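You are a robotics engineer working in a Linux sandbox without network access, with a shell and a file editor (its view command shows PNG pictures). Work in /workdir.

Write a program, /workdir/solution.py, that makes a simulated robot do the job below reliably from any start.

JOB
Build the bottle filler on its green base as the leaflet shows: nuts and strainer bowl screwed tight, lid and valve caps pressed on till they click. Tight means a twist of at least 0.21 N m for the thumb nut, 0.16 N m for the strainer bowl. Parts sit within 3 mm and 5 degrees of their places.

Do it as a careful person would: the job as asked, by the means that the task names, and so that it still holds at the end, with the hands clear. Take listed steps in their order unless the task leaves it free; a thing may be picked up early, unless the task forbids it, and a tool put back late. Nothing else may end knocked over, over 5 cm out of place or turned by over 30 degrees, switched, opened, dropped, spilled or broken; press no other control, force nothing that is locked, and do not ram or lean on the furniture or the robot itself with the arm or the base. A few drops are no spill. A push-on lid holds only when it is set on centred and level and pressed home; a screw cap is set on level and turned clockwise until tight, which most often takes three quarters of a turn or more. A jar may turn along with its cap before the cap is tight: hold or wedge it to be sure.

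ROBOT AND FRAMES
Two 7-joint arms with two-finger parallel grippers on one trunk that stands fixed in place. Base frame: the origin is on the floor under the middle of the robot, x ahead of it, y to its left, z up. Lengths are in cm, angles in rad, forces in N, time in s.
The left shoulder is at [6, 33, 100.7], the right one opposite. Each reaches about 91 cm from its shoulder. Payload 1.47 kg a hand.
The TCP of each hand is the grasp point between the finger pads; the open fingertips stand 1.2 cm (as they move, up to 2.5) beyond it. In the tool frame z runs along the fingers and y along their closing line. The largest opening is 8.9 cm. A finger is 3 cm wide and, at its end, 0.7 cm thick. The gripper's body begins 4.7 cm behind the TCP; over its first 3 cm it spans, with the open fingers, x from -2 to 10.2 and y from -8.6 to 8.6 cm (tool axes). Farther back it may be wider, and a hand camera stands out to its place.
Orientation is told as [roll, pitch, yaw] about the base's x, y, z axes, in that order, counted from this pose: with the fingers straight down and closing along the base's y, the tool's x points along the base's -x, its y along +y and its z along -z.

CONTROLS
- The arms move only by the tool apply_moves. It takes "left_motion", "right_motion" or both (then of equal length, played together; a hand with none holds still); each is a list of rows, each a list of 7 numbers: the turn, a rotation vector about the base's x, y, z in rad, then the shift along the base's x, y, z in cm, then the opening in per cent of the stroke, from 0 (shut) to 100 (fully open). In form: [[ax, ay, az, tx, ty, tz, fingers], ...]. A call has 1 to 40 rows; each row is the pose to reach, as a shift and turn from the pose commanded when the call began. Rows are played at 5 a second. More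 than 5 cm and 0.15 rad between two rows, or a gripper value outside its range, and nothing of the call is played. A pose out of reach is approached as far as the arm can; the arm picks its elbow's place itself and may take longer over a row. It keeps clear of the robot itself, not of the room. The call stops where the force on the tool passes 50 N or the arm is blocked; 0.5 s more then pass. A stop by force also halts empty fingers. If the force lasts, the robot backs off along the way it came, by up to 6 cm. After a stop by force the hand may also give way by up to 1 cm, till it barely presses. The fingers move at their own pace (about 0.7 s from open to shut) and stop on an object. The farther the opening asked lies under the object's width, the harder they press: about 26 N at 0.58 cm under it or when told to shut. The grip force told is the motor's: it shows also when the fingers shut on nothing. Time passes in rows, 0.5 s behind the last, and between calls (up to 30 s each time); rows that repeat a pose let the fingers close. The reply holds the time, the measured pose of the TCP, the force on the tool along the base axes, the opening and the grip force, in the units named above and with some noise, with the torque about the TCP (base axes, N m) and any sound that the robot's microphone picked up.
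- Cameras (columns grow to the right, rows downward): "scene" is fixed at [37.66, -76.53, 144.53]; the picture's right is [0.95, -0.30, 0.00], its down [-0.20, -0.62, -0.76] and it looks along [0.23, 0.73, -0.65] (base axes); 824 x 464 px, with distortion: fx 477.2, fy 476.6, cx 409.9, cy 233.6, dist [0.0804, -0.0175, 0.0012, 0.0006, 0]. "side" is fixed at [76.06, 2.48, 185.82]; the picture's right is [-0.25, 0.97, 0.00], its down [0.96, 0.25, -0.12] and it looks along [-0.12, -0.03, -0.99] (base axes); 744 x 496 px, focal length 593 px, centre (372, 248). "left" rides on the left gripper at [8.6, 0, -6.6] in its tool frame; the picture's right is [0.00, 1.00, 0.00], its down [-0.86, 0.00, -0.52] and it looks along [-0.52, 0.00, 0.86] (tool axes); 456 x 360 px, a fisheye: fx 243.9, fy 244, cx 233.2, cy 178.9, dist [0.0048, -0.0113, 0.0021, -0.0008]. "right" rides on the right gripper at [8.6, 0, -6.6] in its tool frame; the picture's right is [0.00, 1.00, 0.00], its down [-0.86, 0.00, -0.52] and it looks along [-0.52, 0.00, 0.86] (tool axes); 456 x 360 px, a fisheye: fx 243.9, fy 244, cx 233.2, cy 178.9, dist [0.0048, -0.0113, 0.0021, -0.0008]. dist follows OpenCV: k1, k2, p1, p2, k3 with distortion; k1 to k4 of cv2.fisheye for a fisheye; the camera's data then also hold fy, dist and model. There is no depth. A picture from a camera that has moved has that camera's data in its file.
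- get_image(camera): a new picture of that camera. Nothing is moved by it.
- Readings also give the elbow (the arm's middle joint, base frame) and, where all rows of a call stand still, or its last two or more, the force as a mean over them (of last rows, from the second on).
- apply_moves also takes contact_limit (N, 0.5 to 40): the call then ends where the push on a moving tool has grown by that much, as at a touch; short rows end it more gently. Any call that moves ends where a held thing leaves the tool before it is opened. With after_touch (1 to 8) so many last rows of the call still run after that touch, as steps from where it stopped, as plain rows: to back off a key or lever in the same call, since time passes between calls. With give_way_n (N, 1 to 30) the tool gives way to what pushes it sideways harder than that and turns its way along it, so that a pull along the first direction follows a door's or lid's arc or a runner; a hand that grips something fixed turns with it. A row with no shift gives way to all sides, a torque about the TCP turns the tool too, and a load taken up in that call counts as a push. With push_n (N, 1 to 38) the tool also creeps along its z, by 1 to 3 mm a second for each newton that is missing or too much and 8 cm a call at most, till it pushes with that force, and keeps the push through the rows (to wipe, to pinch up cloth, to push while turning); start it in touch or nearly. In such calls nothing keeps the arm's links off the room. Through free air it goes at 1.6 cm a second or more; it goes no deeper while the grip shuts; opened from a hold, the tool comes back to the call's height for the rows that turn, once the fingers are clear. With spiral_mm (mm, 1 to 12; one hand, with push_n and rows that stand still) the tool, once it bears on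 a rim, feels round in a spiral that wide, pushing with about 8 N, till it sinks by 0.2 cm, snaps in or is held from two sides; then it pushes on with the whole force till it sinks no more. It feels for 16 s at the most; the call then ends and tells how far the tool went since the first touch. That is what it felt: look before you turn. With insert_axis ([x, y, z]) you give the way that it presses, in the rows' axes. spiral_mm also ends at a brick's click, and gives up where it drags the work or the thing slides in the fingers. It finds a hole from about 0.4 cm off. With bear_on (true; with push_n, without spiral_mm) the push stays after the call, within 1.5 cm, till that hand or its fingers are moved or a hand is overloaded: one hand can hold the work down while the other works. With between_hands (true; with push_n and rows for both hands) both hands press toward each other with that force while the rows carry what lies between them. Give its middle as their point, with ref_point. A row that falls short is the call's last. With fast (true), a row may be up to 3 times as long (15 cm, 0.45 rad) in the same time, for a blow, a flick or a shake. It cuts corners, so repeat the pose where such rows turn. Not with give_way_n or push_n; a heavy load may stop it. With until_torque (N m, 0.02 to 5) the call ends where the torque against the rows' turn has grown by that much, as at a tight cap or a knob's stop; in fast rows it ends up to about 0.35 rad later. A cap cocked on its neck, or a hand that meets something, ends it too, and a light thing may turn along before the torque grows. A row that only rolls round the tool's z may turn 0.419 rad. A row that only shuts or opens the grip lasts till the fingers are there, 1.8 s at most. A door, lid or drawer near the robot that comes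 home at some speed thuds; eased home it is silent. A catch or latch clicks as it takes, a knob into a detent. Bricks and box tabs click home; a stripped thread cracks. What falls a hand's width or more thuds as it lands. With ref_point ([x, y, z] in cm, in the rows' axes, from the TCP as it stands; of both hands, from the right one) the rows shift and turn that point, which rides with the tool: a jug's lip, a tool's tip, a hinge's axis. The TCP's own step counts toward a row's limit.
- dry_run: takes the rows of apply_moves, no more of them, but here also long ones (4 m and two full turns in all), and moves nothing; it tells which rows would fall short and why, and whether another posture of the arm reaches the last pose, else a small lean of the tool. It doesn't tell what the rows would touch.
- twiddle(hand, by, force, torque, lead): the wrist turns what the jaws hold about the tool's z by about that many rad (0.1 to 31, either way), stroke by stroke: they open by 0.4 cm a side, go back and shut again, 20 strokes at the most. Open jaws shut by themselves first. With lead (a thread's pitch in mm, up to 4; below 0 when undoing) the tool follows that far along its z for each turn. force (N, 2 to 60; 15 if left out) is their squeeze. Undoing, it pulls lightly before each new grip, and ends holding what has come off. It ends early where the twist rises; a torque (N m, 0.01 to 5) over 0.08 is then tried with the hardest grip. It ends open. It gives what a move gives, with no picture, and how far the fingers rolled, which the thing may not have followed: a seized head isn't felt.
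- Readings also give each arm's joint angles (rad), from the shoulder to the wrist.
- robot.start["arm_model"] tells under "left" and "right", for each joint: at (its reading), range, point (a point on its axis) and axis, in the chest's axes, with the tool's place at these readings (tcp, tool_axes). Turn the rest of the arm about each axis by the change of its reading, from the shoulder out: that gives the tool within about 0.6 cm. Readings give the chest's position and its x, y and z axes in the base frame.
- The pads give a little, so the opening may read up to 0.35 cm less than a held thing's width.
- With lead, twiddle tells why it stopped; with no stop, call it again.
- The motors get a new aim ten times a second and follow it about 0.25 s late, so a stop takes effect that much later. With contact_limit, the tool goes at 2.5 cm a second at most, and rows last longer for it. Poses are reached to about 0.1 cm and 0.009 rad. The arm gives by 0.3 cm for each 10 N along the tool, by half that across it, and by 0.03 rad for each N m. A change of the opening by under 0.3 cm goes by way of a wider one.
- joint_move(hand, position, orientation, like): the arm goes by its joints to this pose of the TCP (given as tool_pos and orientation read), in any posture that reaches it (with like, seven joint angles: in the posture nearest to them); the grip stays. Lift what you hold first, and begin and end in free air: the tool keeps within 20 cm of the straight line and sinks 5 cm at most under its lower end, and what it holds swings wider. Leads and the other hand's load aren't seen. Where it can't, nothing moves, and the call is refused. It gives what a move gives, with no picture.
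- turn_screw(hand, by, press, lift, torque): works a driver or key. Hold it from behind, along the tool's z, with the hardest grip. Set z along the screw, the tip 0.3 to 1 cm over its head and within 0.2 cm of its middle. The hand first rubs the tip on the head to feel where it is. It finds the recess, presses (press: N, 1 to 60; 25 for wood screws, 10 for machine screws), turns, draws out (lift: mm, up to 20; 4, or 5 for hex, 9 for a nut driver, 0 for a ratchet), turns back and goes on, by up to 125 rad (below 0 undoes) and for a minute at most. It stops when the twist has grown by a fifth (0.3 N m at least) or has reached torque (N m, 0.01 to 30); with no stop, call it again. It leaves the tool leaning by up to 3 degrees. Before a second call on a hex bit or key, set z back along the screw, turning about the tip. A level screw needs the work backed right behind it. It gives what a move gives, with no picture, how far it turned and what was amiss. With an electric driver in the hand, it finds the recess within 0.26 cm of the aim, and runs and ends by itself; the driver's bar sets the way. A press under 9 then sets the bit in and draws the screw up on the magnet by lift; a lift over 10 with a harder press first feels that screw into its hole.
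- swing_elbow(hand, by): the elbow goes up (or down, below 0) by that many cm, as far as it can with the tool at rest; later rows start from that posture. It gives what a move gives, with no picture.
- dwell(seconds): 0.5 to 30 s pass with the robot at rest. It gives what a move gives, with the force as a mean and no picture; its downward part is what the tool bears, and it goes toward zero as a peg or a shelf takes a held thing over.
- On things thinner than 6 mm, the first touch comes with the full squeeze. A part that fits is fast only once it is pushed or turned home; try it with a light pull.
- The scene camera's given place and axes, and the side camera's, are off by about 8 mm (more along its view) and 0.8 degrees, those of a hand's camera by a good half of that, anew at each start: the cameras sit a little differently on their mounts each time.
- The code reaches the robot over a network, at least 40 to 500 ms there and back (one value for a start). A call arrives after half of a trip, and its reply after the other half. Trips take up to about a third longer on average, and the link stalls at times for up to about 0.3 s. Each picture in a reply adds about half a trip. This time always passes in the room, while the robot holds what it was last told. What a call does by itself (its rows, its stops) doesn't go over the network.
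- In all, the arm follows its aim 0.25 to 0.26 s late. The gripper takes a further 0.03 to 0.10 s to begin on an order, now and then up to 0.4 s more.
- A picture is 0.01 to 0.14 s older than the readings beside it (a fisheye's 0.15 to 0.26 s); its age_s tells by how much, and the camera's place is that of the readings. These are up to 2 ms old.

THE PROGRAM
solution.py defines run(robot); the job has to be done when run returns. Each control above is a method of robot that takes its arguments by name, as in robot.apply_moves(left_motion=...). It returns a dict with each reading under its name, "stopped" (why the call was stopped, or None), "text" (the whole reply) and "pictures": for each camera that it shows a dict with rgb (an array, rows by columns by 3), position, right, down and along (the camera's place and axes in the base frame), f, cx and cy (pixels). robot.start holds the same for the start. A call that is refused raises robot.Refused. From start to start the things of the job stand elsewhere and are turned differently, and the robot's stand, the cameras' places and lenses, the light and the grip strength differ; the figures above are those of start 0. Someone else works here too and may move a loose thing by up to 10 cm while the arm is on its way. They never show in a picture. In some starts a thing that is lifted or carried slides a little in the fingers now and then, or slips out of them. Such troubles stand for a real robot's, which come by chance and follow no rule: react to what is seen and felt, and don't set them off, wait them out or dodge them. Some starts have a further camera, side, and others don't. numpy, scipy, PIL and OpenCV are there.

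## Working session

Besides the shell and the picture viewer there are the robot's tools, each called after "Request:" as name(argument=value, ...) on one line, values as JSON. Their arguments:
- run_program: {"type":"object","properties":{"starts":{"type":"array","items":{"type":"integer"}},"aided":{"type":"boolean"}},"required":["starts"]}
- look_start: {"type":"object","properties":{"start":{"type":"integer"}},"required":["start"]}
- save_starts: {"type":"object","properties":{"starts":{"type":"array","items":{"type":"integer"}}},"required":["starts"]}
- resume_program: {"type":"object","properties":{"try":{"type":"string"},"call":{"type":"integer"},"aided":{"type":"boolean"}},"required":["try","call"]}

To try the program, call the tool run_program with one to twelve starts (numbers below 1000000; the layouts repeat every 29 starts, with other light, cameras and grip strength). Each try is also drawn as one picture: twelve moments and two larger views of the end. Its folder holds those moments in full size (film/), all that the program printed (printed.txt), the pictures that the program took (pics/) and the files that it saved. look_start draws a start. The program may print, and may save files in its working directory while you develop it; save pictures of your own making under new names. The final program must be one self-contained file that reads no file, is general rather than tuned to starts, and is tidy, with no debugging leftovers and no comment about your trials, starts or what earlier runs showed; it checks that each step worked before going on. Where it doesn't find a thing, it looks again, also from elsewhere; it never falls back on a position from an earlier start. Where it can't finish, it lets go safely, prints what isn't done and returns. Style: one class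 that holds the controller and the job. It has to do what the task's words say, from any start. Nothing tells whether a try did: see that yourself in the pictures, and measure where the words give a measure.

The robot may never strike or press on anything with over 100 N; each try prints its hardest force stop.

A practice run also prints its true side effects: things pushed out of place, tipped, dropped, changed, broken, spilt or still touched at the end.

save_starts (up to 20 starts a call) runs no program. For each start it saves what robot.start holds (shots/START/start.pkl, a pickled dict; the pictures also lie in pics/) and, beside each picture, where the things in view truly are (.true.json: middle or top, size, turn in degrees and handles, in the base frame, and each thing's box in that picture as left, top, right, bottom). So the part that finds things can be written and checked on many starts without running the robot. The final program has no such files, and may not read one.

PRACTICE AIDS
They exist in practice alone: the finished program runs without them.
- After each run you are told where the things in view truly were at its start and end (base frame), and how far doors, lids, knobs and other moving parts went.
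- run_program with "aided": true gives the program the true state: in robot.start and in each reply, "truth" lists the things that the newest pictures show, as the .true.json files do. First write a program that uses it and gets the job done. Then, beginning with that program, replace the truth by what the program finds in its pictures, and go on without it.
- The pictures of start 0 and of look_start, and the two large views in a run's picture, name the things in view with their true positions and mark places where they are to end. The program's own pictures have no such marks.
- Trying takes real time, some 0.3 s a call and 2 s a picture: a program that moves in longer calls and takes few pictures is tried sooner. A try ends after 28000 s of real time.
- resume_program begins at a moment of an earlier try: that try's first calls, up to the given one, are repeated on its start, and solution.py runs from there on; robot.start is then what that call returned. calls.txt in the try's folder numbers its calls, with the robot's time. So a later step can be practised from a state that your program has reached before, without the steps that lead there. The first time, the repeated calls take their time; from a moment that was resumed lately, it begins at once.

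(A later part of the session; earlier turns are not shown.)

```bash
cd /workdir; wc -l src/*.py; cat src/a_head.py
```

```text
  298 src/a_head.py
  382 src/b_see.py
  301 src/c_move.py
  468 src/d_job.py
  120 src/z_dev.py
 1569 total
"""Builds the bottle filler on its green base, in the order of the leaflet.

The hand cameras are calibrated on the base. Parts are found by their colour and
measured by fitting their edges: on the bench, in the fingers and once in place.
Lengths are in cm; yaw, tilt and lean are in degrees.
"""
import re
from functools import lru_cache, partial
from types import SimpleNamespace as Record

import cv2
import numpy as np
from scipy.ndimage import gaussian_filter1d
from scipy.optimize import least_squares
from scipy.spatial.transform import Rotation

HANDS = ("left", "right")
UP = np.array([0.0, 0.0, 1.0])
FINGERS_DOWN = np.diag([-1.0, 1.0, -1.0])
STROKE = 8.9
SPREAD = 1.0
FRONT = 50.5
WALL = 60.0
SHOULDERS = {"left": (6.0, 33.0, 0.0), "right": (6.0, -33.0, 0.0)}


def frame(position=(0, 0, 0), turn=(0, 0, 0)):
    """A pose from a position and turns about x, y and z."""
    pose = np.eye(4)
    pose[:3, :3] = Rotation.from_euler("xyz", turn, degrees=True).as_matrix()
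    pose[:3, 3] = position
    return pose


def tool_frame(position, yaw, tilt=0.0, roll=0.0):
    """A hand's pose. With a tilt above 0 the fingers point toward the camera's side."""
    pose = frame(position, (roll, tilt, yaw))
    pose[:3, :3] = pose[:3, :3] @ FINGERS_DOWN
    return pose


def tool_angles(pose):
    roll, tilt, yaw = Rotation.from_matrix(pose[:3, :3] @ FINGERS_DOWN).as_euler("xyz", degrees=True)
    return np.array([yaw % 360, tilt, roll])


def nudge(step):
    """A pose from a shift and a rotation vector."""
    pose = np.eye(4)
    pose[:3, :3] = Rotation.from_rotvec(np.array(step[3:6], float)).as_matrix()
    pose[:3, 3] = step[:3]
    return pose


def shifted(pose, by):
    pose = pose.copy()
    pose[:3, 3] += by
    return pose


def place(pose, points):
    points = np.asarray(points)
    return (points.reshape(-1, 3) @ pose[:3, :3].T + pose[:3, 3]).reshape(points.shape)


def inverse(pose):
    return np.linalg.inv(pose)


def yaw_of(pose):
    return np.degrees(np.arctan2(pose[1, 0], pose[0, 0]))


def lean_of(pose):
    return np.degrees(np.arccos(np.clip(pose[2, 2], -1, 1)))


def box(hx, hy, z0, z1, x=0.0, y=0.0):
    """A solid: middle, half sizes and whether it is round."""
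    return x, y, (z0 + z1) / 2, hx, hy, (z1 - z0) / 2, False


def drum(radius, z0, z1, x=0.0, y=0.0):
    return x, y, (z0 + z1) / 2, radius, radius, (z1 - z0) / 2, True


def line(start, end, spacing=0.4):
    """Points along an edge, each with the edge's direction."""
    start, end = np.array(start, float), np.array(end, float)
    length = np.linalg.norm(end - start)
    count = max(2, int(length / spacing))
    points = start + (end - start) * ((np.arange(count) + 1) / (count + 1))[:, None]
    return np.hstack([points, np.tile((end - start) / length, (count, 1))])


def ring(radius, z, x=0.0, y=0.0, spacing=0.22):
    angle = np.linspace(0, 2 * np.pi, max(8, int(2 * np.pi * radius / spacing)), endpoint=False)
    cos, sin, zero = np.cos(angle), np.sin(angle), 0 * angle
    return np.column_stack([x + radius * cos, y + radius * sin, z + zero, -sin, cos, zero])


def oblong(hx, hy, z, x=0.0, y=0.0, spacing=0.4):
    corners = [(x + a * hx, y + b * hy, z) for a, b in ((1, 1), (-1, 1), (-1, -1), (1, -1))]
    return np.vstack([line(corners[i - 1], corners[i], spacing) for i in range(4)])


def outline(solid, z, grow=0.0, spacing=1.0):
    x, y, _, hx, hy, _, is_round = solid
    if is_round:
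        return ring(hx + grow, z, x, y, spacing)[:, :3]
    corners = [(x + a * (hx + grow), y + b * (hy + grow), z) for a in (-1, 1) for b in (-1, 1)]
    return np.vstack([corners, oblong(hx + grow, hy + grow, z, x, y, spacing)[:, :3]])


def skin(solid, spacing=1.2, grow=0.0):
    """Points on a solid's surface."""
    x, y, z, _, _, hz, _ = solid
    hz = max(hz + grow, 0.0)
    levels = np.linspace(z - hz, z + hz, 2 + int(2 * hz / spacing))
    return np.vstack([outline(solid, level, grow, spacing) for level in levels] + [[x, y, z - hz], [x, y, z + hz]])


@lru_cache(maxsize=None)
def hull(solid):
    return np.vstack([outline(solid, solid[2] + side * solid[5], 0.1, 2.0) for side in (-1, 1)])


def distance(solids, points):
    """How far each point lies outside the nearest solid; below 0 inside."""
    offset = np.abs(points[..., None, :] - solids[:, :3])
    radius = solids[:, 3] * solids[:, 6]
    ex, ey = offset[..., 0] - solids[:, 3] + radius, offset[..., 1] - solids[:, 4] + radius
    flat = np.hypot(np.maximum(ex, 0), np.maximum(ey, 0)) + np.minimum(np.maximum(ex, ey), 0) - radius
    high = offset[..., 2] - solids[:, 5]
    return (np.hypot(np.maximum(flat, 0), np.maximum(high, 0)) + np.minimum(np.maximum(flat, high), 0)).min(-1)


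def hidden(solids, eye, points, grow):
    """Whether a solid lies between each point and the eye."""
    ray = (eye - points)[:, None] + 1e-9
    start = points[:, None] - solids[:, :3]
    half = solids[:, 3:6] + grow
    first, second = (-half - start) / ray, (half - start) / ray
    enter, leave = np.minimum(first, second).max(-1), np.maximum(first, second).min(-1)
    a = (ray[..., :2] ** 2).sum(-1)
    b = (ray[..., :2] * start[..., :2]).sum(-1)
    root = np.sqrt(np.maximum(b * b - a * ((start[..., :2] ** 2).sum(-1) - half[:, 0] ** 2), 0))
    is_round = solids[:, 6] > 0
    enter = np.where(is_round, np.maximum(enter, (-b - root) / a), enter)
    leave = np.where(is_round, np.minimum(leave, (-b + root) / a), leave)
    return ((leave > np.maximum(enter, 0)) & (enter < 1)).any(1)


def fingertip(opening):
    """How far the fingertips stand beyond the TCP: the fingers swing on links."""
    return np.sqrt(5.5 ** 2 - (opening / 2 - 0.9) ** 2) - 3.0


def hand_solids(opening):
    """The fingers, body and camera of a hand, in its tool frame."""
    tip, inner = fingertip(opening), opening / 2
    solids = []
    for side in (-1, 1):
        solids += [box(1.55, 0.37, tip - 4.0, tip, y=side * (inner + 0.37)),
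                   box(1.0, 0.35, tip - 4.0, tip - 1.1, y=side * (inner + 1.0)),
                   box(1.5, 0.95, tip - 7.0, tip - 4.0, y=side * (inner + 1.0)),
                   box(0.9, 0.8, tip - 7.0, tip - 4.6, y=side * (inner + 2.5)),
                   box(0.8, 0.8, tip - 8.0, tip - 5.8, y=side * (inner + 3.9))]
    return solids + [box(2.7, 5.2, -9.0, -4.7, x=0.3), box(3.6, 5.0, -15.0, -9.0), drum(4.4, -28.0, -15.0),
                     box(1.3, 2.0, -12.0, -8.3, x=-4.3), box(1.9, 1.7, -10.0, -6.3, x=9.3)]


@lru_cache(maxsize=None)
def hand_shape(opening):
    solids = hand_solids(opening)
    return np.array(solids, float), np.vstack([skin(solid, 0.6 if solid[4] < 0.5 else 2.0) for solid in solids])


def between(start, end, pace, turn=0.13):
    """Evenly spaced tool poses up to end. The yaw never passes 0, where the wrist has its stop."""
    angles = tool_angles(start), tool_angles(end)
    shift = end[:3, 3] - start[:3, 3]
    count = int(max(np.linalg.norm(shift) / pace, np.radians(np.abs(angles[1] - angles[0]).sum()) / turn)) + 1
    return [tool_frame(start[:3, 3] + share * shift, *(angles[0] + share * (angles[1] - angles[0])))
            for share in np.arange(1, count + 1) / count]


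def step_to(start, end):
    """The rotation vector and the shift, along the base's axes, from one pose to another."""
    return np.r_[Rotation.from_matrix(end[:3, :3] @ start[:3, :3].T).as_rotvec(), end[:3, 3] - start[:3, 3]]


def stepped(pose, step):
    return shifted(frame(pose[:3, 3]) @ nudge([0, 0, 0, *step[:3]]) @ frame(-pose[:3, 3]) @ pose, step[3:])


def grasp_frame(width, low, tilt, sideways=False):
    """A tool pose whose pads, shut to this width, span the z axis with their low corner at the given height.
    Sideways, they also stay off the bench while the thing lies on its side."""
    pose, tip = tool_frame((0, 0, 0), 0, tilt), fingertip(width)
    across, *corners = place(pose, [(-0.8 * np.clip(tilt / 30, -1, 1), 0, tip), (-1.5, 0, tip), (1.5, 0, tip)])
    if sideways:
        side = -np.sign(tilt)
        across[0] = side * (max(side * corner[0] for corner in corners) - min(width / 2 - 0.35, 1.3))
    return shifted(pose, (-across[0], 0, low - min(corner[2] for corner in corners)))


def kind(name, colour, solids, edges, walls=(), patch=None, turns=(0,), leans=(0,), grip=(None, None, None)):
    """A sort of thing, with its origin under its middle and its length along y.

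    edges and walls (radius, from, to) are what a camera sees of it; patch is the solid that shows its
    colour; turns are the yaws at which it looks the same (None: all) and leans those at which it can
    rest. grip is the width that the fingers span, and the height on it that they have to stay above:
    while it stands, and once it has fallen over.
    """
    patch = patch or solids[0]
    spacing, slack = max(0.8, max(patch[3:6]) / 6), max(0.2, patch[3] / 12, patch[4] / 40)
    points = np.vstack([skin(solid, 1.5 * spacing) for solid in solids])
    return Record(name=name, colour=colour, solids=np.array(solids, float), edges=np.vstack(edges), walls=walls,
                  skin=points, middle=(points.max(0) + points.min(0)) / 2, half=np.ptp(points, axis=0) / 2,
                  core=skin(patch, spacing, -slack), height=points[:, 2].max(), turns=turns, leans=leans,
                  halo=np.array([outline(patch, patch[2] + side * patch[5], slack + 0.5, spacing) for side in (-1, 1)]),
                  width=grip[0], hold_above=grip[1], pinch=grip[2])


def resting(sort, lean):
    """The pose of a thing that rests at this lean on the plane z = 0."""
    pose = frame(turn=(0, lean, 0))
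    if sort is LEAFLET:
        return shifted(pose, 0.6 * UP)
    return shifted(pose, (-place(pose, sort.core)[:, 0].mean(), 0, -place(pose, sort.skin)[:, 2].min()))


def new_thing(sort, pose, sunk=0.0):
    """sunk is how deep it stands in its holder; trace, its edges as the camera saw them when it was gripped;
    missed, once it isn't where it was last seen, says near what point and in which seats to look for it."""
    return Record(kind=sort, pose=pose, sunk=sunk, missed=None, built=sort.width is None, trace=None)


def new_seat(pose, depth=0.0, hands=HANDS, tilts=range(0, 61, 5), slack=0.5, drop=0.0, tray=False, fasten=None):
    """Where a thing is to be let go. depth is how far it goes in, slack how high it may stop and still be in,
    and drop how far it sinks from there by itself. In a tray, one end may catch on the rim."""
    return Record(pose=pose, depth=depth, hands=hands, tilts=tilts, slack=slack, drop=drop, tray=tray, fasten=fasten)


SOCKETS = {"left": 13.5, "right": -13.5}
STATIONS = (-9.0, -3.5, 2.0)
INLET = 7.75
PLATE = 1.0

BASE = kind("base", "green",
            [box(4.5, 17, 0, PLATE), box(3.4, 8.45, PLATE, 1.55, y=-3.5)]
            + [box(1.8, 1.8, PLATE, 4.2, y=y) for y in SOCKETS.values()],
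            [oblong(4.47, 16.97, 0.88, spacing=0.6), oblong(0.83, 2.83, PLATE, -2.18, 8.4, 0.3),
             oblong(3.37, 8.46, 1.48, y=-3.5, spacing=0.8), oblong(3.04, 8.03, 1.41, y=-3.5, spacing=0.8)]
            + [oblong(half, half, z, y=y) for y in SOCKETS.values() for half, z in ((1.79, 4.07), (1.39, 4.17))]
            + [ring(0.33, PLATE, x, y) for x in (-3.51, 3.51) for y in (-16.09, 16.09)])
LEAFLET = kind("leaflet", "paper", [box(14.9, 20.8, -0.4, 0, x=14.9)], [oblong(14.9, 20.8, 0, x=14.9, spacing=0.8)],
               leans=(-60,))
RACK = kind("rack", "brown", [box(2.0, 7.4, 0, 7.0), box(2.0, 4.9, 0, 3.8, y=12.3)],
            [oblong(2.0, 7.4, 7.0), oblong(2.0, 4.9, 3.8, y=12.3)] + [ring(1.27, 8.3, y=y) for y in (-4.8, 0, 4.8)])
PAN = kind("drip pan", "orange", [box(2.8, 7.8, 0, 1.8)],
           [oblong(2.8, 7.83, 1.65), oblong(2.52, 7.52, 1.7, spacing=0.6)], turns=(0, 180), grip=(5.6, 0.85, 1.3))
NEST = kind("bottle nest", "dark", [box(2.4, 7.4, 0, 2.8)],
            [oblong(2.39, 7.38, 2.72), oblong(2.39, 7.38, 0.03)]
            + [ring(1.7, 2.8, y=y, spacing=0.35) for y in (-5.5, 0, 5.5)], turns=(0, 180), grip=(4.8, 1.7, 2.2))
BOTTLE = kind("bottle", "pale", [drum(1.5, 0, 5.4), drum(1.15, 5.4, 6.6), drum(0.92, 6.6, 8.2)],
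              [ring(1.44, 0.15), ring(1.49, 3.05), ring(1.5, 5.1), ring(0.9, 8.2)],
              walls=[(1.5, 0.4, 5.2), (0.92, 7.0, 8.1)], turns=None, leans=(0, 90), grip=(3.0, 3.0, 2.8))
COLUMN = kind("column", "steel", [box(1.25, 1.25, 0, 13), drum(0.4, 13, 17)],
              [oblong(1.23, 1.23, 12.95, spacing=0.25), ring(0.36, 16.9)]
              + [line((x, y, 0), (x, y, 13), 0.6) for x in (-1.23, 1.23) for y in (-1.23, 1.23)],
              walls=[(0.4, 13.2, 16.8)], turns=(0, 90, 180, 270), leans=(0, 90), grip=(2.5, 10.6, 5.5))
MANIFOLD = kind("manifold", "white", [box(1.8, 15.5, 0, 2.55), drum(0.85, 2.55, 3.8, y=INLET)],
                [oblong(1.82, 15.52, 2.52, spacing=0.6), ring(0.56, 3.75, y=INLET), ring(0.85, 3.7, y=INLET)]
                + [ring(0.55, 2.55, y=y) for y in SOCKETS.values()] + [ring(1.02, 2.55, y=y) for y in STATIONS],
                patch=box(1.8, 15.5, 2.3, 2.55), grip=(3.6, 0.35, 1.5))
NUT = kind("thumb nut", "dark", [drum(1.52, 0.5, 1.7), drum(1.15, 0, 0.5)],
           [ring(1.48, 1.58), ring(0.36, 1.66), ring(1.5, 0.55), ring(1.14, 0.02)],
           walls=[(1.52, 0.6, 1.5)], turns=None, leans=(0, 90, 180), grip=(3.05, 0.3, 0.3))
BOWL = kind("strainer bowl", "pale", [drum(2.6, 1.4, 5.9), drum(1.9, 0, 1.4)],
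            [ring(2.6, 5.85), ring(2.38, 5.9), ring(2.52, 1.42), ring(1.9, 0.05)], walls=[(2.6, 1.8, 5.7)],
            turns=None, leans=(0, 90, 180), grip=(5.2, 2.4, 1.8))
STRAINER = kind("strainer", "orange", [drum(2.2, 0, 3.8)], [ring(2.17, 3.72), ring(1.87, 3.78), ring(2.2, 3.15)],
                walls=[(2.15, 0.4, 3.4)], patch=drum(2.2, 3.5, 3.8), turns=None, leans=(0, 90, 180),
                grip=(4.4, 2.7, 1.2))
LID = kind("lid", "blue", [drum(2.87, 0, 1.3), drum(0.6, 1.3, 3.6)],
           [ring(2.85, 1.22), ring(2.87, 0.03), ring(0.31, 3.6), ring(0.75, 1.3)],
           walls=[(2.87, 0.1, 1.1), (0.56, 1.6, 3.4)], turns=None, grip=(5.74, 0.25, 0.25))
SPOUT = kind("spout", "brass", [drum(1.3, 6.0, 7.4), drum(0.5, 7.4, 8.6), drum(0.9, 3.2, 6.0), drum(0.4, 0, 3.2)],
             [ring(1.26, 7.33), ring(0.47, 8.45), ring(1.3, 6.05)], walls=[(1.3, 6.1, 7.2), (0.5, 7.5, 8.4)],
             turns=None, leans=(0, 81.5), grip=(2.6, 6.25, 6.2))
CAP = kind("valve cap", "red", [drum(1.48, 0.6, 2.0), drum(1.1, 0, 0.6)],
           [ring(1.46, 1.8), ring(1.46, 0.65), ring(1.05, 0.02)], walls=[(1.47, 0.7, 1.7)],
           turns=None, leans=(0, 90, 180), grip=(2.95, 0.5, 0.3))

LOOSE = [(PAN, 1), (NEST, 1), (MANIFOLD, 1), (BOWL, 1), (LID, 1), (STRAINER, 1), (BOTTLE, 3), (NUT, 2), (CAP, 3)]
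RACK_SLOTS = [(COLUMN, (0, y, 0.6), 3.2) for y in (9.8, 15.0)] + [(SPOUT, (0, y, 1.0), 6.0) for y in (-4.8, 0, 4.8)]
```

```bash
cd /workdir; cat src/b_see.py
```

```text
class BottleFiller:
    """Sees, moves the arms and does the job."""

    def __init__(self, robot):
        self.robot = robot
        self.reading = robot.start
        self.random = np.random.default_rng(0)
        self.bench = 74.0
        self.region = (48, 92, -58, 56)
        self.things = []
        self.base = None
        self.done = 0
        self.arm_error = {hand: np.zeros(3) for hand in HANDS}
        self.mount = {hand: inverse(self.measured(hand)) @ self.camera_pose(robot.start["pictures"][hand])
                      for hand in HANDS}
        self.aim = {hand: self.measured(hand) for hand in HANDS}
        self.samples = {hand: 1 for hand in HANDS}
        self.shoulder = {hand: np.add(robot.start["chest position"], SHOULDERS[hand]) for hand in HANDS}
        self.opening = {hand: STROKE for hand in HANDS}
        self.held = None
        self.snapped = False

    # ---------------------------------------------------------------- pictures

    def measured(self, hand):
        roll, tilt, yaw = np.degrees(self.reading[hand + "_orientation"])
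        return tool_frame(self.reading[hand + "_tool_pos"] + self.arm_error[hand], yaw, tilt, roll)

    @staticmethod
    def camera_pose(picture):
        axes = np.array([picture["right"], picture["down"], picture["along"]]).T
        return nudge([*picture["position"], *Rotation.from_matrix(axes).as_rotvec()])

    def look(self, hand):
        picture = self.robot.get_image(camera=hand)["pictures"][hand]
        told = shifted(self.measured(hand), -self.arm_error[hand])
        return self.make_view(hand, picture, told, self.reading[hand + "_grip_width"])

    def make_view(self, hand, picture, told, opening):
        """A picture prepared for use. told is the hand's pose as the robot told it."""
        rgb = np.asarray(picture["rgb"], np.float32)
        rows, columns = np.indices(rgb.shape[:2])
        u, v = (columns - picture["cx"]) / picture["f"], (rows - picture["cy"]) / picture["f"]
        angle = np.hypot(u, v)
        lit = angle < 0.95
        lit[:4] = lit[-4:] = lit[:, :4] = lit[:, -4:] = False
        view = Record(hand=hand, lens=picture, told=told, lit=lit,
                      fingers=np.array(hand_solids(opening)[:11], float),
                      tone=cv2.GaussianBlur(np.sqrt(rgb * 255), (0, 0), 0.6))
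        eye = self.eye(view)
        rays = np.stack([u, v, np.cos(angle) / np.sinc(angle / np.pi)], -1) @ eye[:3, :3].T
        ground = eye[:3, 3] + rays * (self.bench - eye[2, 3]) / np.minimum(rays[..., 2:], -0.01)
        wood = (np.abs(ground[..., :2] - (FRONT + 18, 0)) < (17, 54)).all(2) & self.open_pixels(view)
        view.colours = self.sort_colours(rgb, wood if wood.sum() > 300 else lit)
        return view

    @staticmethod
    def sort_colours(rgb, wood):
        """Masks of the parts' colours, judged against the bench's wood so that the light doesn't matter."""
        ratio = np.log(cv2.GaussianBlur(rgb, (0, 0), 0.7) + 6)
        tint = ratio - ratio.mean(2, keepdims=True)
        odd = np.linalg.norm(tint[wood] - np.median(tint[wood], axis=0), axis=1)
        ratio -= np.median(ratio[wood][odd <= np.median(odd)], axis=0)
        light, red, blue = ratio.mean(2), ratio[..., 0] - ratio[..., 1], ratio[..., 2] - ratio[..., 1]
        white = (light > 0.02) & (blue > 0.07) & (red > -0.2) & (red < -0.02)
        return {"red": (red > 0.3) & (blue > 0.04),
                "orange": (red > 0.24) & (blue < -0.02) & (red > -0.45 * blue),
                "brass": (blue < -0.35) & (red < -0.45 * blue),
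                "brown": (red > 0.08) & (red < 0.4) & (blue < -0.05) & (light < -0.1),
                "green": (red < -0.24) & (blue < 0.18),
                "blue": (red < -0.2) & (blue > 0.37),
                "pale": (red < -0.13) & (blue > 0.17) & (blue < 0.52) & (light > -0.6),
                "dark": (light < -0.33) & (np.abs(red + 0.08) < 0.14) & ((blue > 0.05) | (light < -1.1)),
                "steel": (np.abs(red) < 0.14) & (blue > -0.03) & ((blue > 0.045) | (light < -0.2)),
                "white": white,
                "paper": cv2.morphologyEx(white.astype(np.uint8), cv2.MORPH_CLOSE, np.ones((15, 15))) > 0}

    def tool(self, view):
        """Where the hand was when its camera took the picture."""
        return shifted(view.told, self.arm_error[view.hand])

    def eye(self, view):
        return self.tool(view) @ self.mount[view.hand]

    def project(self, view, points):
        x, y, z = np.moveaxis(place(inverse(self.eye(view)), points), -1, 0)
        across = np.sqrt(x * x + y * y) + 1e-9
        angle = np.arctan2(across, z)
        lens, square = view.lens, np.minimum(angle, 1.3) ** 2
        k1, k2, k3, k4 = lens["dist"]
        bent = angle * (1 + square * (k1 + square * (k2 + square * (k3 + square * k4)))) / across
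        return np.stack([lens["f"] * x * bent + lens["cx"], lens["fy"] * y * bent + lens["cy"]], -1)

    @staticmethod
    def pick_pixels(mask, pixels):
        pixels = np.rint(pixels).astype(int)
        return mask[np.clip(pixels[..., 1], 0, mask.shape[0] - 1), np.clip(pixels[..., 0], 0, mask.shape[1] - 1)]

    def in_sight(self, view, points, of):
        """Which points of a thing the camera sees past the fingers and other things. The bowl shows what it holds."""
        eye = self.eye(view)[:3, 3]
        seen = self.pick_pixels(view.lit, self.project(view, points))
        blocks = [(view.fingers, self.tool(view), 0.12)]
        blocks += [(thing.kind.solids, thing.pose, -0.05) for thing in self.things
                   if thing is not of and not thing.missed and not (thing.kind is BOWL and of.kind is STRAINER)]
        for solids, pose, grow in blocks:
            back = inverse(pose)
            seen &= ~hidden(solids, place(back, eye), place(back, points), grow)
        return seen

    # ---------------------------------------------------------------- measuring by edges

    def visible_edges(self, view, thing, pose):
        """The thing's edges and outlines that this view shows, in the thing's frame."""
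        if thing.trace is not None:
            return thing.trace
        eye = place(inverse(pose), self.eye(view)[:3, 3])
        edges, away = [thing.kind.edges], np.hypot(eye[0], eye[1])
        for radius, z0, z1 in thing.kind.walls:
            for side in (-1, 1) if away > 1.5 * radius else ():
                angle = np.arctan2(eye[1], eye[0]) + side * np.arccos(radius / away)
                x, y = radius * np.cos(angle), radius * np.sin(angle)
                edges.append(line((x, y, z0), (x, y, z1), 0.25))
        edges = np.vstack(edges)
        shown = ~hidden(thing.kind.solids, eye, edges[:, :3], -0.16)
        return edges[shown & self.in_sight(view, place(pose, edges[:, :3]), thing)]

    def edge_profiles(self, view, edges, pose, reach):
        """The picture's contrast across each edge point, in half pixels out to reach on both sides."""
        pixels = self.project(view, place(pose, edges[:, :3]))
        along = self.project(view, place(pose, edges[:, :3] + 0.02 * edges[:, 3:])) - pixels
        along /= np.linalg.norm(along, axis=1, keepdims=True) + 1e-9
        across = along[:, ::-1] * (-1, 1)
        steps = np.arange(-2 * reach - 1, 2 * reach + 2) / 2
        tone = 0
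        for side in (-1, 0, 1):
            at = ((pixels + side * along)[:, None] + across[:, None] * steps[:, None]).astype(np.float32)
            tone = tone + cv2.remap(view.tone, at[..., 0], at[..., 1], cv2.INTER_LINEAR) / 3
        return pixels, across, np.linalg.norm(tone[:, 2:] - tone[:, :-2], axis=2)

    def match_edges(self, view, edges, pose, reach):
        """The nearest clear edge of the picture for each point: pixel, normal and whether there is one."""
        pixels, across, contrast = self.edge_profiles(view, edges, pose, reach)
        steps = np.arange(-2 * reach + 1, 2 * reach) / 2
        before, here, after = contrast[:, :-2], contrast[:, 1:-1], contrast[:, 2:]
        peaks = here * (here >= np.maximum(before, after)) * (here > 3) * np.exp(-1.4 * (steps / reach) ** 2)
        best = np.arange(len(edges)), peaks.argmax(1)
        bend = before[best] - 2 * here[best] + after[best] - 1e-9
        offset = steps[best[1]] + np.clip(0.25 * (before[best] - after[best]) / bend, -0.5, 0.5)
        return pixels + across * offset[:, None], across, peaks.max(1) > 0

    def fit(self, views, thing, doubt, axes=None, start=None, loyal=0.0):
        """Fits a thing's edges to pictures. doubt says how far it may have shifted and turned along
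        the axes (the base's, at the thing's middle, unless given). Returns the pose and the share of
        its edge points that agree. A pose away from the start has to agree better by loyal."""
        start = thing.pose if start is None else start
        axes = frame(place(start, thing.kind.solids[0, :3])) if axes is None else axes
        free = np.diag(doubt)[np.flatnonzero(doubt)]
        local = inverse(axes) @ start

        def posed(amounts):
            return axes @ nudge(amounts @ free) @ local

        def sighted(amounts):
            seen = [(view, self.visible_edges(view, thing, posed(amounts))) for view in views]
            return [(view, edges) for view, edges in seen if len(edges) >= 12]

        def gather(measure, seen, amounts, reach):
            parts = [measure(view, edges, posed(amounts), reach) for view, edges in seen]
            return [np.concatenate(part) for part in zip(*parts)]

        def slopes(seen, amounts, across):
            poses = [posed(amounts + step) for step in np.vstack([0 * amounts, 0.01 * np.eye(len(free))])]
            pixels = np.hstack([self.project(view, [place(pose, edges[:, :3]) for pose in poses])
                                for view, edges in seen])
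            return ((pixels[1:] - pixels[0]) * across).sum(2).T / 0.01, pixels[0]

        def sampled(amounts):
            for scale in (1.0, 0.4, 0.15):
                seen = sighted(amounts)
                if not seen:
                    break
                _, across, contrast = gather(self.edge_profiles, seen, amounts, 24)
                slope, _ = slopes(seen, amounts, across)
                blur = max(0.6, scale * np.median(np.linalg.norm(slope, axis=1)) / 5)
                contrast = gaussian_filter1d(contrast / (contrast + 15), 2 * blur, axis=1)
                trials = scale * self.random.normal(size=(300 * len(free), len(free)))
                trials[0] = 0
                steps = np.clip(np.rint(48 + 2 * trials @ slope.T).astype(int), 0, 96)
                score = contrast[np.arange(len(slope)), steps].mean(1) - 0.003 * ((amounts + trials) ** 2).sum(1)
                amounts = amounts + trials[score.argmax()]
            return amounts

        def refined(amounts):
            seen = sighted(amounts)
            if not seen:
                return Record(pose=start, agree=0.0, count=0)
            for reach in (3, 2, 2):
                found, across, good = gather(self.match_edges, seen, amounts, reach)
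                for _ in range(3):
                    slope, pixels = slopes(seen, amounts, across)
                    miss = ((found - pixels) * across).sum(1)
                    weight = good / (1 + (miss / 0.7) ** 2)
                    normal = slope.T @ (slope * weight[:, None]) + np.eye(len(free))
                    amounts = amounts + np.linalg.solve(normal, slope.T @ (weight * miss) - amounts)
            return Record(pose=posed(amounts), agree=np.mean(good & (np.abs(miss) < 1.1)), count=len(miss))

        near, far = refined(np.zeros(len(free))), refined(sampled(np.zeros(len(free))))
        return far if far.agree > near.agree + loyal else near

    def fit_standing(self, views, thing):
        """Fits a thing that keeps its height and its lean."""
        size, turn = max(0.35, thing.kind.solids[0, 4] / 25), 0.03 * (thing.kind.turns is not None)
        if thing.kind.width and 10 < lean_of(thing.pose) < 170:
            size, turn = 0.5, 0.1
        doubt = np.array([size, size, 0, 0, 0, turn])
        return self.fit(views, thing, doubt, start=self.fit(views, thing, doubt).pose)

    def fit_shifted(self, views, thing):
        """Fits a standing thing. A long one shows nearly the same edges when it is shifted along itself."""
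        first = best = self.fit_standing(views, thing)
        for shift in np.arange(-10, 11, 1.25) if thing.kind.solids[0, 4] > 5 and not thing.sunk else ():
            other = self.fit(views, thing, np.array([0.4, 0.4, 0, 0, 0, 0.02]), start=first.pose @ frame((0, shift, 0)))
            if other.agree > max(best.agree, first.agree + 0.04) and other.count > 0.7 * first.count:
                best = other
        return best

    def traced(self, view, thing, pose):
        """The edges that this view shows of the thing near the pose, just where it shows them."""
        edges = self.visible_edges(view, thing, pose)
        found, across, good = self.match_edges(view, edges, pose, 2)
        points, along = place(pose, edges[:, :3]), edges[:, 3:] @ pose[:3, :3].T
        sideways = np.cross(along, points - self.eye(view)[:3, 3])
        sideways /= np.linalg.norm(sideways, axis=1, keepdims=True)
        pixels = self.project(view, points)
        rate = ((self.project(view, points + 0.01 * sideways) - pixels) * across).sum(1) / 0.01
        points += sideways * (((found - pixels) * across).sum(1) / rate)[:, None]
        return np.hstack([place(inverse(thing.pose), points), along @ thing.pose[:3, :3]])[good]

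    def colour_share(self, view, thing, pose):
        """How much of the thing's patch has its colour in this view; None if the view hardly shows it."""
        core = place(pose, thing.kind.core)
        shown = self.in_sight(view, core, thing)
        if shown.mean() < 0.5:
            return None
        return self.pick_pixels(view.colours[thing.kind.colour], self.project(view, core[shown])).mean()

    # ---------------------------------------------------------------- finding by colour

    def open_pixels(self, view):
        """The pixels that show neither the fingers nor a known thing."""
        covers = [(view.fingers, self.tool(view))]
        covers += [(thing.kind.solids, thing.pose) for thing in self.things if not thing.missed]
        mask = view.lit.astype(np.uint8)
        for solids, pose in covers:
            for solid in solids:
                pixels = self.project(view, place(pose, hull(tuple(solid))))
                if self.pick_pixels(view.lit, pixels).any():
                    cv2.fillConvexPoly(mask, cv2.convexHull(np.rint(pixels).astype(np.int32)), 0)
        return mask > 0

    def spots(self, views, sort, rest, yaws):
        """Poses on the bench where the views show a patch of this sort's colour and size, best first."""
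        step = max(0.3, sort.solids[0, 3] / 15)
        near, far, right, left = self.region
        near += 24 * (sort is LEAFLET)
        grid = np.mgrid[near:far:step, right:left:step, self.bench:self.bench + 0.5].reshape(3, -1).T
        core, halo = place(rest, sort.core), place(rest, sort.halo)
        middle = core[core[:, 2] < core[:, 2].min() + 9].mean(0)
        masks = [self.open_pixels(view) for view in views]
        masks = [(view, clear, view.colours[sort.colour] & clear) for view, clear in zip(views, masks)]
        votes = [self.pick_pixels(cv2.blur(colour.astype(np.float32), (15, 15)), self.project(view, grid + middle))
                 for view, _, colour in masks]
        grid = grid[np.argsort(-np.sum(votes, 0))[:min(4000, (np.max(votes, 0) > 0.25).sum())]]
        if not len(grid):
            return []

        def score(at, yaw, thin=1):
            turn = frame(turn=(0, 0, yaw))
            inner, outer = at[:, None] + place(turn, core[::thin]), at[:, None, None] + place(turn, halo[:, ::thin])
            hits = total = most = 0
            for view, clear, colour in masks:
                inside, around = self.project(view, inner), self.project(view, outer)
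                shown = self.pick_pixels(clear, inside).mean(1)
                weight = shown / np.linalg.norm(at - self.eye(view)[:3, 3], axis=1) ** 4
                spill = self.pick_pixels(colour, around).all(1).mean(1)
                hits = hits + weight * (self.pick_pixels(colour, inside).mean(1) - spill)
                total, most = total + weight * shown, np.maximum(most, shown)
            return hits / (total + 1e-12) * np.minimum(1, most / (0.4 if sort is LEAFLET else 0.7))

        rough = np.array([score(grid, yaw, len(core) // 12 | 1) for yaw in yaws[::2]])
        turns, rough = np.array(yaws[::2])[rough.argmax(0)], rough.max(0)
        found = []
        while rough.max() > 0.4 and len(found) < 6:
            best = rough.argmax()
            close = np.linalg.norm(grid - grid[best], axis=1) < max(1.6 * sort.solids[0, 3], 0.5 * sort.solids[0, 4])
            at = grid[close][np.argsort(-rough[close])[:80]]
            tried = [yaw for yaw in yaws if abs(yaw - turns[best]) < 7]
            fine = np.array([score(at, yaw) for yaw in tried])
            row = fine.max(1).argmax()
            found.append((fine.max(), frame(at[fine[row] > fine.max() - 0.02].mean(0), (0, 0, tried[row]))))
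            rough[close] = 0
        return sorted(found, key=lambda spot: -spot[0])

    def candidates(self, views, sort, lean, count):
        """The likeliest poses of such things resting at this lean, each with a score from colour and edges."""
        rest = resting(sort, lean)
        if sort.turns is None:
            yaws = (0,) if lean % 180 == 0 else np.arange(0, 360 if lean > 90 else 180, 6)
        else:
            yaws = np.arange(-33, 34, 3) if sort.width is None else np.arange(-90, 90, 3)
        found = []
        for score, spot in self.spots(views, sort, rest, yaws)[:count]:
            if score < 0.45:
                break
            nearest = sorted(views, key=lambda view: np.linalg.norm(self.eye(view)[:2, 3] - spot[:2, 3]))[:3]
            for turn in (0, 180) if sort is MANIFOLD or 0 < lean <= 90 else (0,):
                result = self.fit_standing(nearest, new_thing(sort, spot @ frame(turn=(0, 0, turn)) @ rest))
                self.note("candidate", sort.name, score, result)
                if result.agree > 0.4 and score + result.agree > (1.65 if sort.colour in ("white", "steel") else 1.1):
                    found.append((score + 2 * result.agree + 0.1 * (lean == 0), result.pose))
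        return found

    def find(self, views, sort, count, fallen=False):
        """Adds things of this sort from the views until count of them are known. Says whether they are."""
        def wanted():
            return count - sum(not thing.missed for thing in self.all_of(sort))

        leans = () if wanted() <= 0 else sort.leans if fallen else sort.leans[:1]
        found = sum((self.candidates(views, sort, lean, wanted() + 1) for lean in leans), [])
        for _, pose in sorted(found, key=lambda candidate: -candidate[0]):
            inside = place(pose, np.vstack([sort.core, sort.solids[:, :3]]))
            if wanted() > 0 and all(distance(other.kind.solids, place(inverse(other.pose), inside)).min() > -0.3
                                    for other in self.things if not other.missed):
                self.adopt(new_thing(sort, pose))
        return wanted() <= 0

    def all_of(self, sort, built=None):
        return [thing for thing in self.things if thing.kind is sort and built in (None, thing.built)]

    def adopt(self, found):
        """A find takes the place of the nearest thing of its sort that was missed, or is a new thing."""
        missed = [thing for thing in self.things if thing.kind is found.kind and thing.missed]
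        if missed:
            thing = min(missed, key=lambda thing: np.linalg.norm(thing.missed.near - found.pose[:2, 3]))
            thing.pose, thing.missed, thing.sunk, thing.built = found.pose, None, 0.0, False
        else:
            self.things.append(found)

    # ---------------------------------------------------------------- calibration

    def calibrate(self, views):
        """Finds the base's pose, how each camera really sits on its hand, and how far the arms disagree."""
        base, mount, matches = self.base, self.mount, []
        for view in views:
            result = self.fit([view], base, np.array([0.7, 0.7, 0.7, 0, 0, 0.01]))
            result = self.fit([view], base, np.array([0.2, 0.2, 0.3, 0.01, 0.01, 0.01]), start=result.pose)
            self.note('view', view.hand, result)
            if result.agree > 0.5 and result.count > 60:
                edges = self.visible_edges(view, base, result.pose)
                matches.append((view, edges, *self.match_edges(view, edges, result.pose, 2)))

        def misses(values):
            base.pose = frame(values[:3], (0, 0, values[3]))
            self.mount = {"left": mount["left"] @ nudge(values[4:10]), "right": mount["right"] @ nudge(values[10:16])}
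            self.arm_error = dict(zip(HANDS, (values[16:], -values[16:])))
            parts = [values[4:] / ([1.0, 1.0, 1.0, 0.02, 0.02, 0.02] * 2 + [0.3] * 3)]
            for view, edges, found, across, good in matches:
                parts.append(((self.project(view, place(base.pose, edges[:, :3])) - found) * across).sum(1)[good])
            return np.concatenate(parts)

        values = np.array([*base.pose[:3, 3], yaw_of(base.pose)] + [0.0] * 15)
        sizes = [1.0] * 4 + [1.0, 1.0, 1.0, 0.02, 0.02, 0.02] * 2 + [1.0] * 3
        for scale in (3.0, 0.6, 0.5, 0.5):
            values = least_squares(misses, values, loss="cauchy", f_scale=scale, x_scale=sizes).x
            misses(values)
            matches = [(view, edges, *self.match_edges(view, edges, base.pose, 2)) for view, edges, *_ in matches]
        self.bench = values[2]
        self.note('calibration', values, np.median(np.abs(misses(values))))
        return all(sum(match[0].hand == hand for match in matches) >= 3 for hand in HANDS)
```

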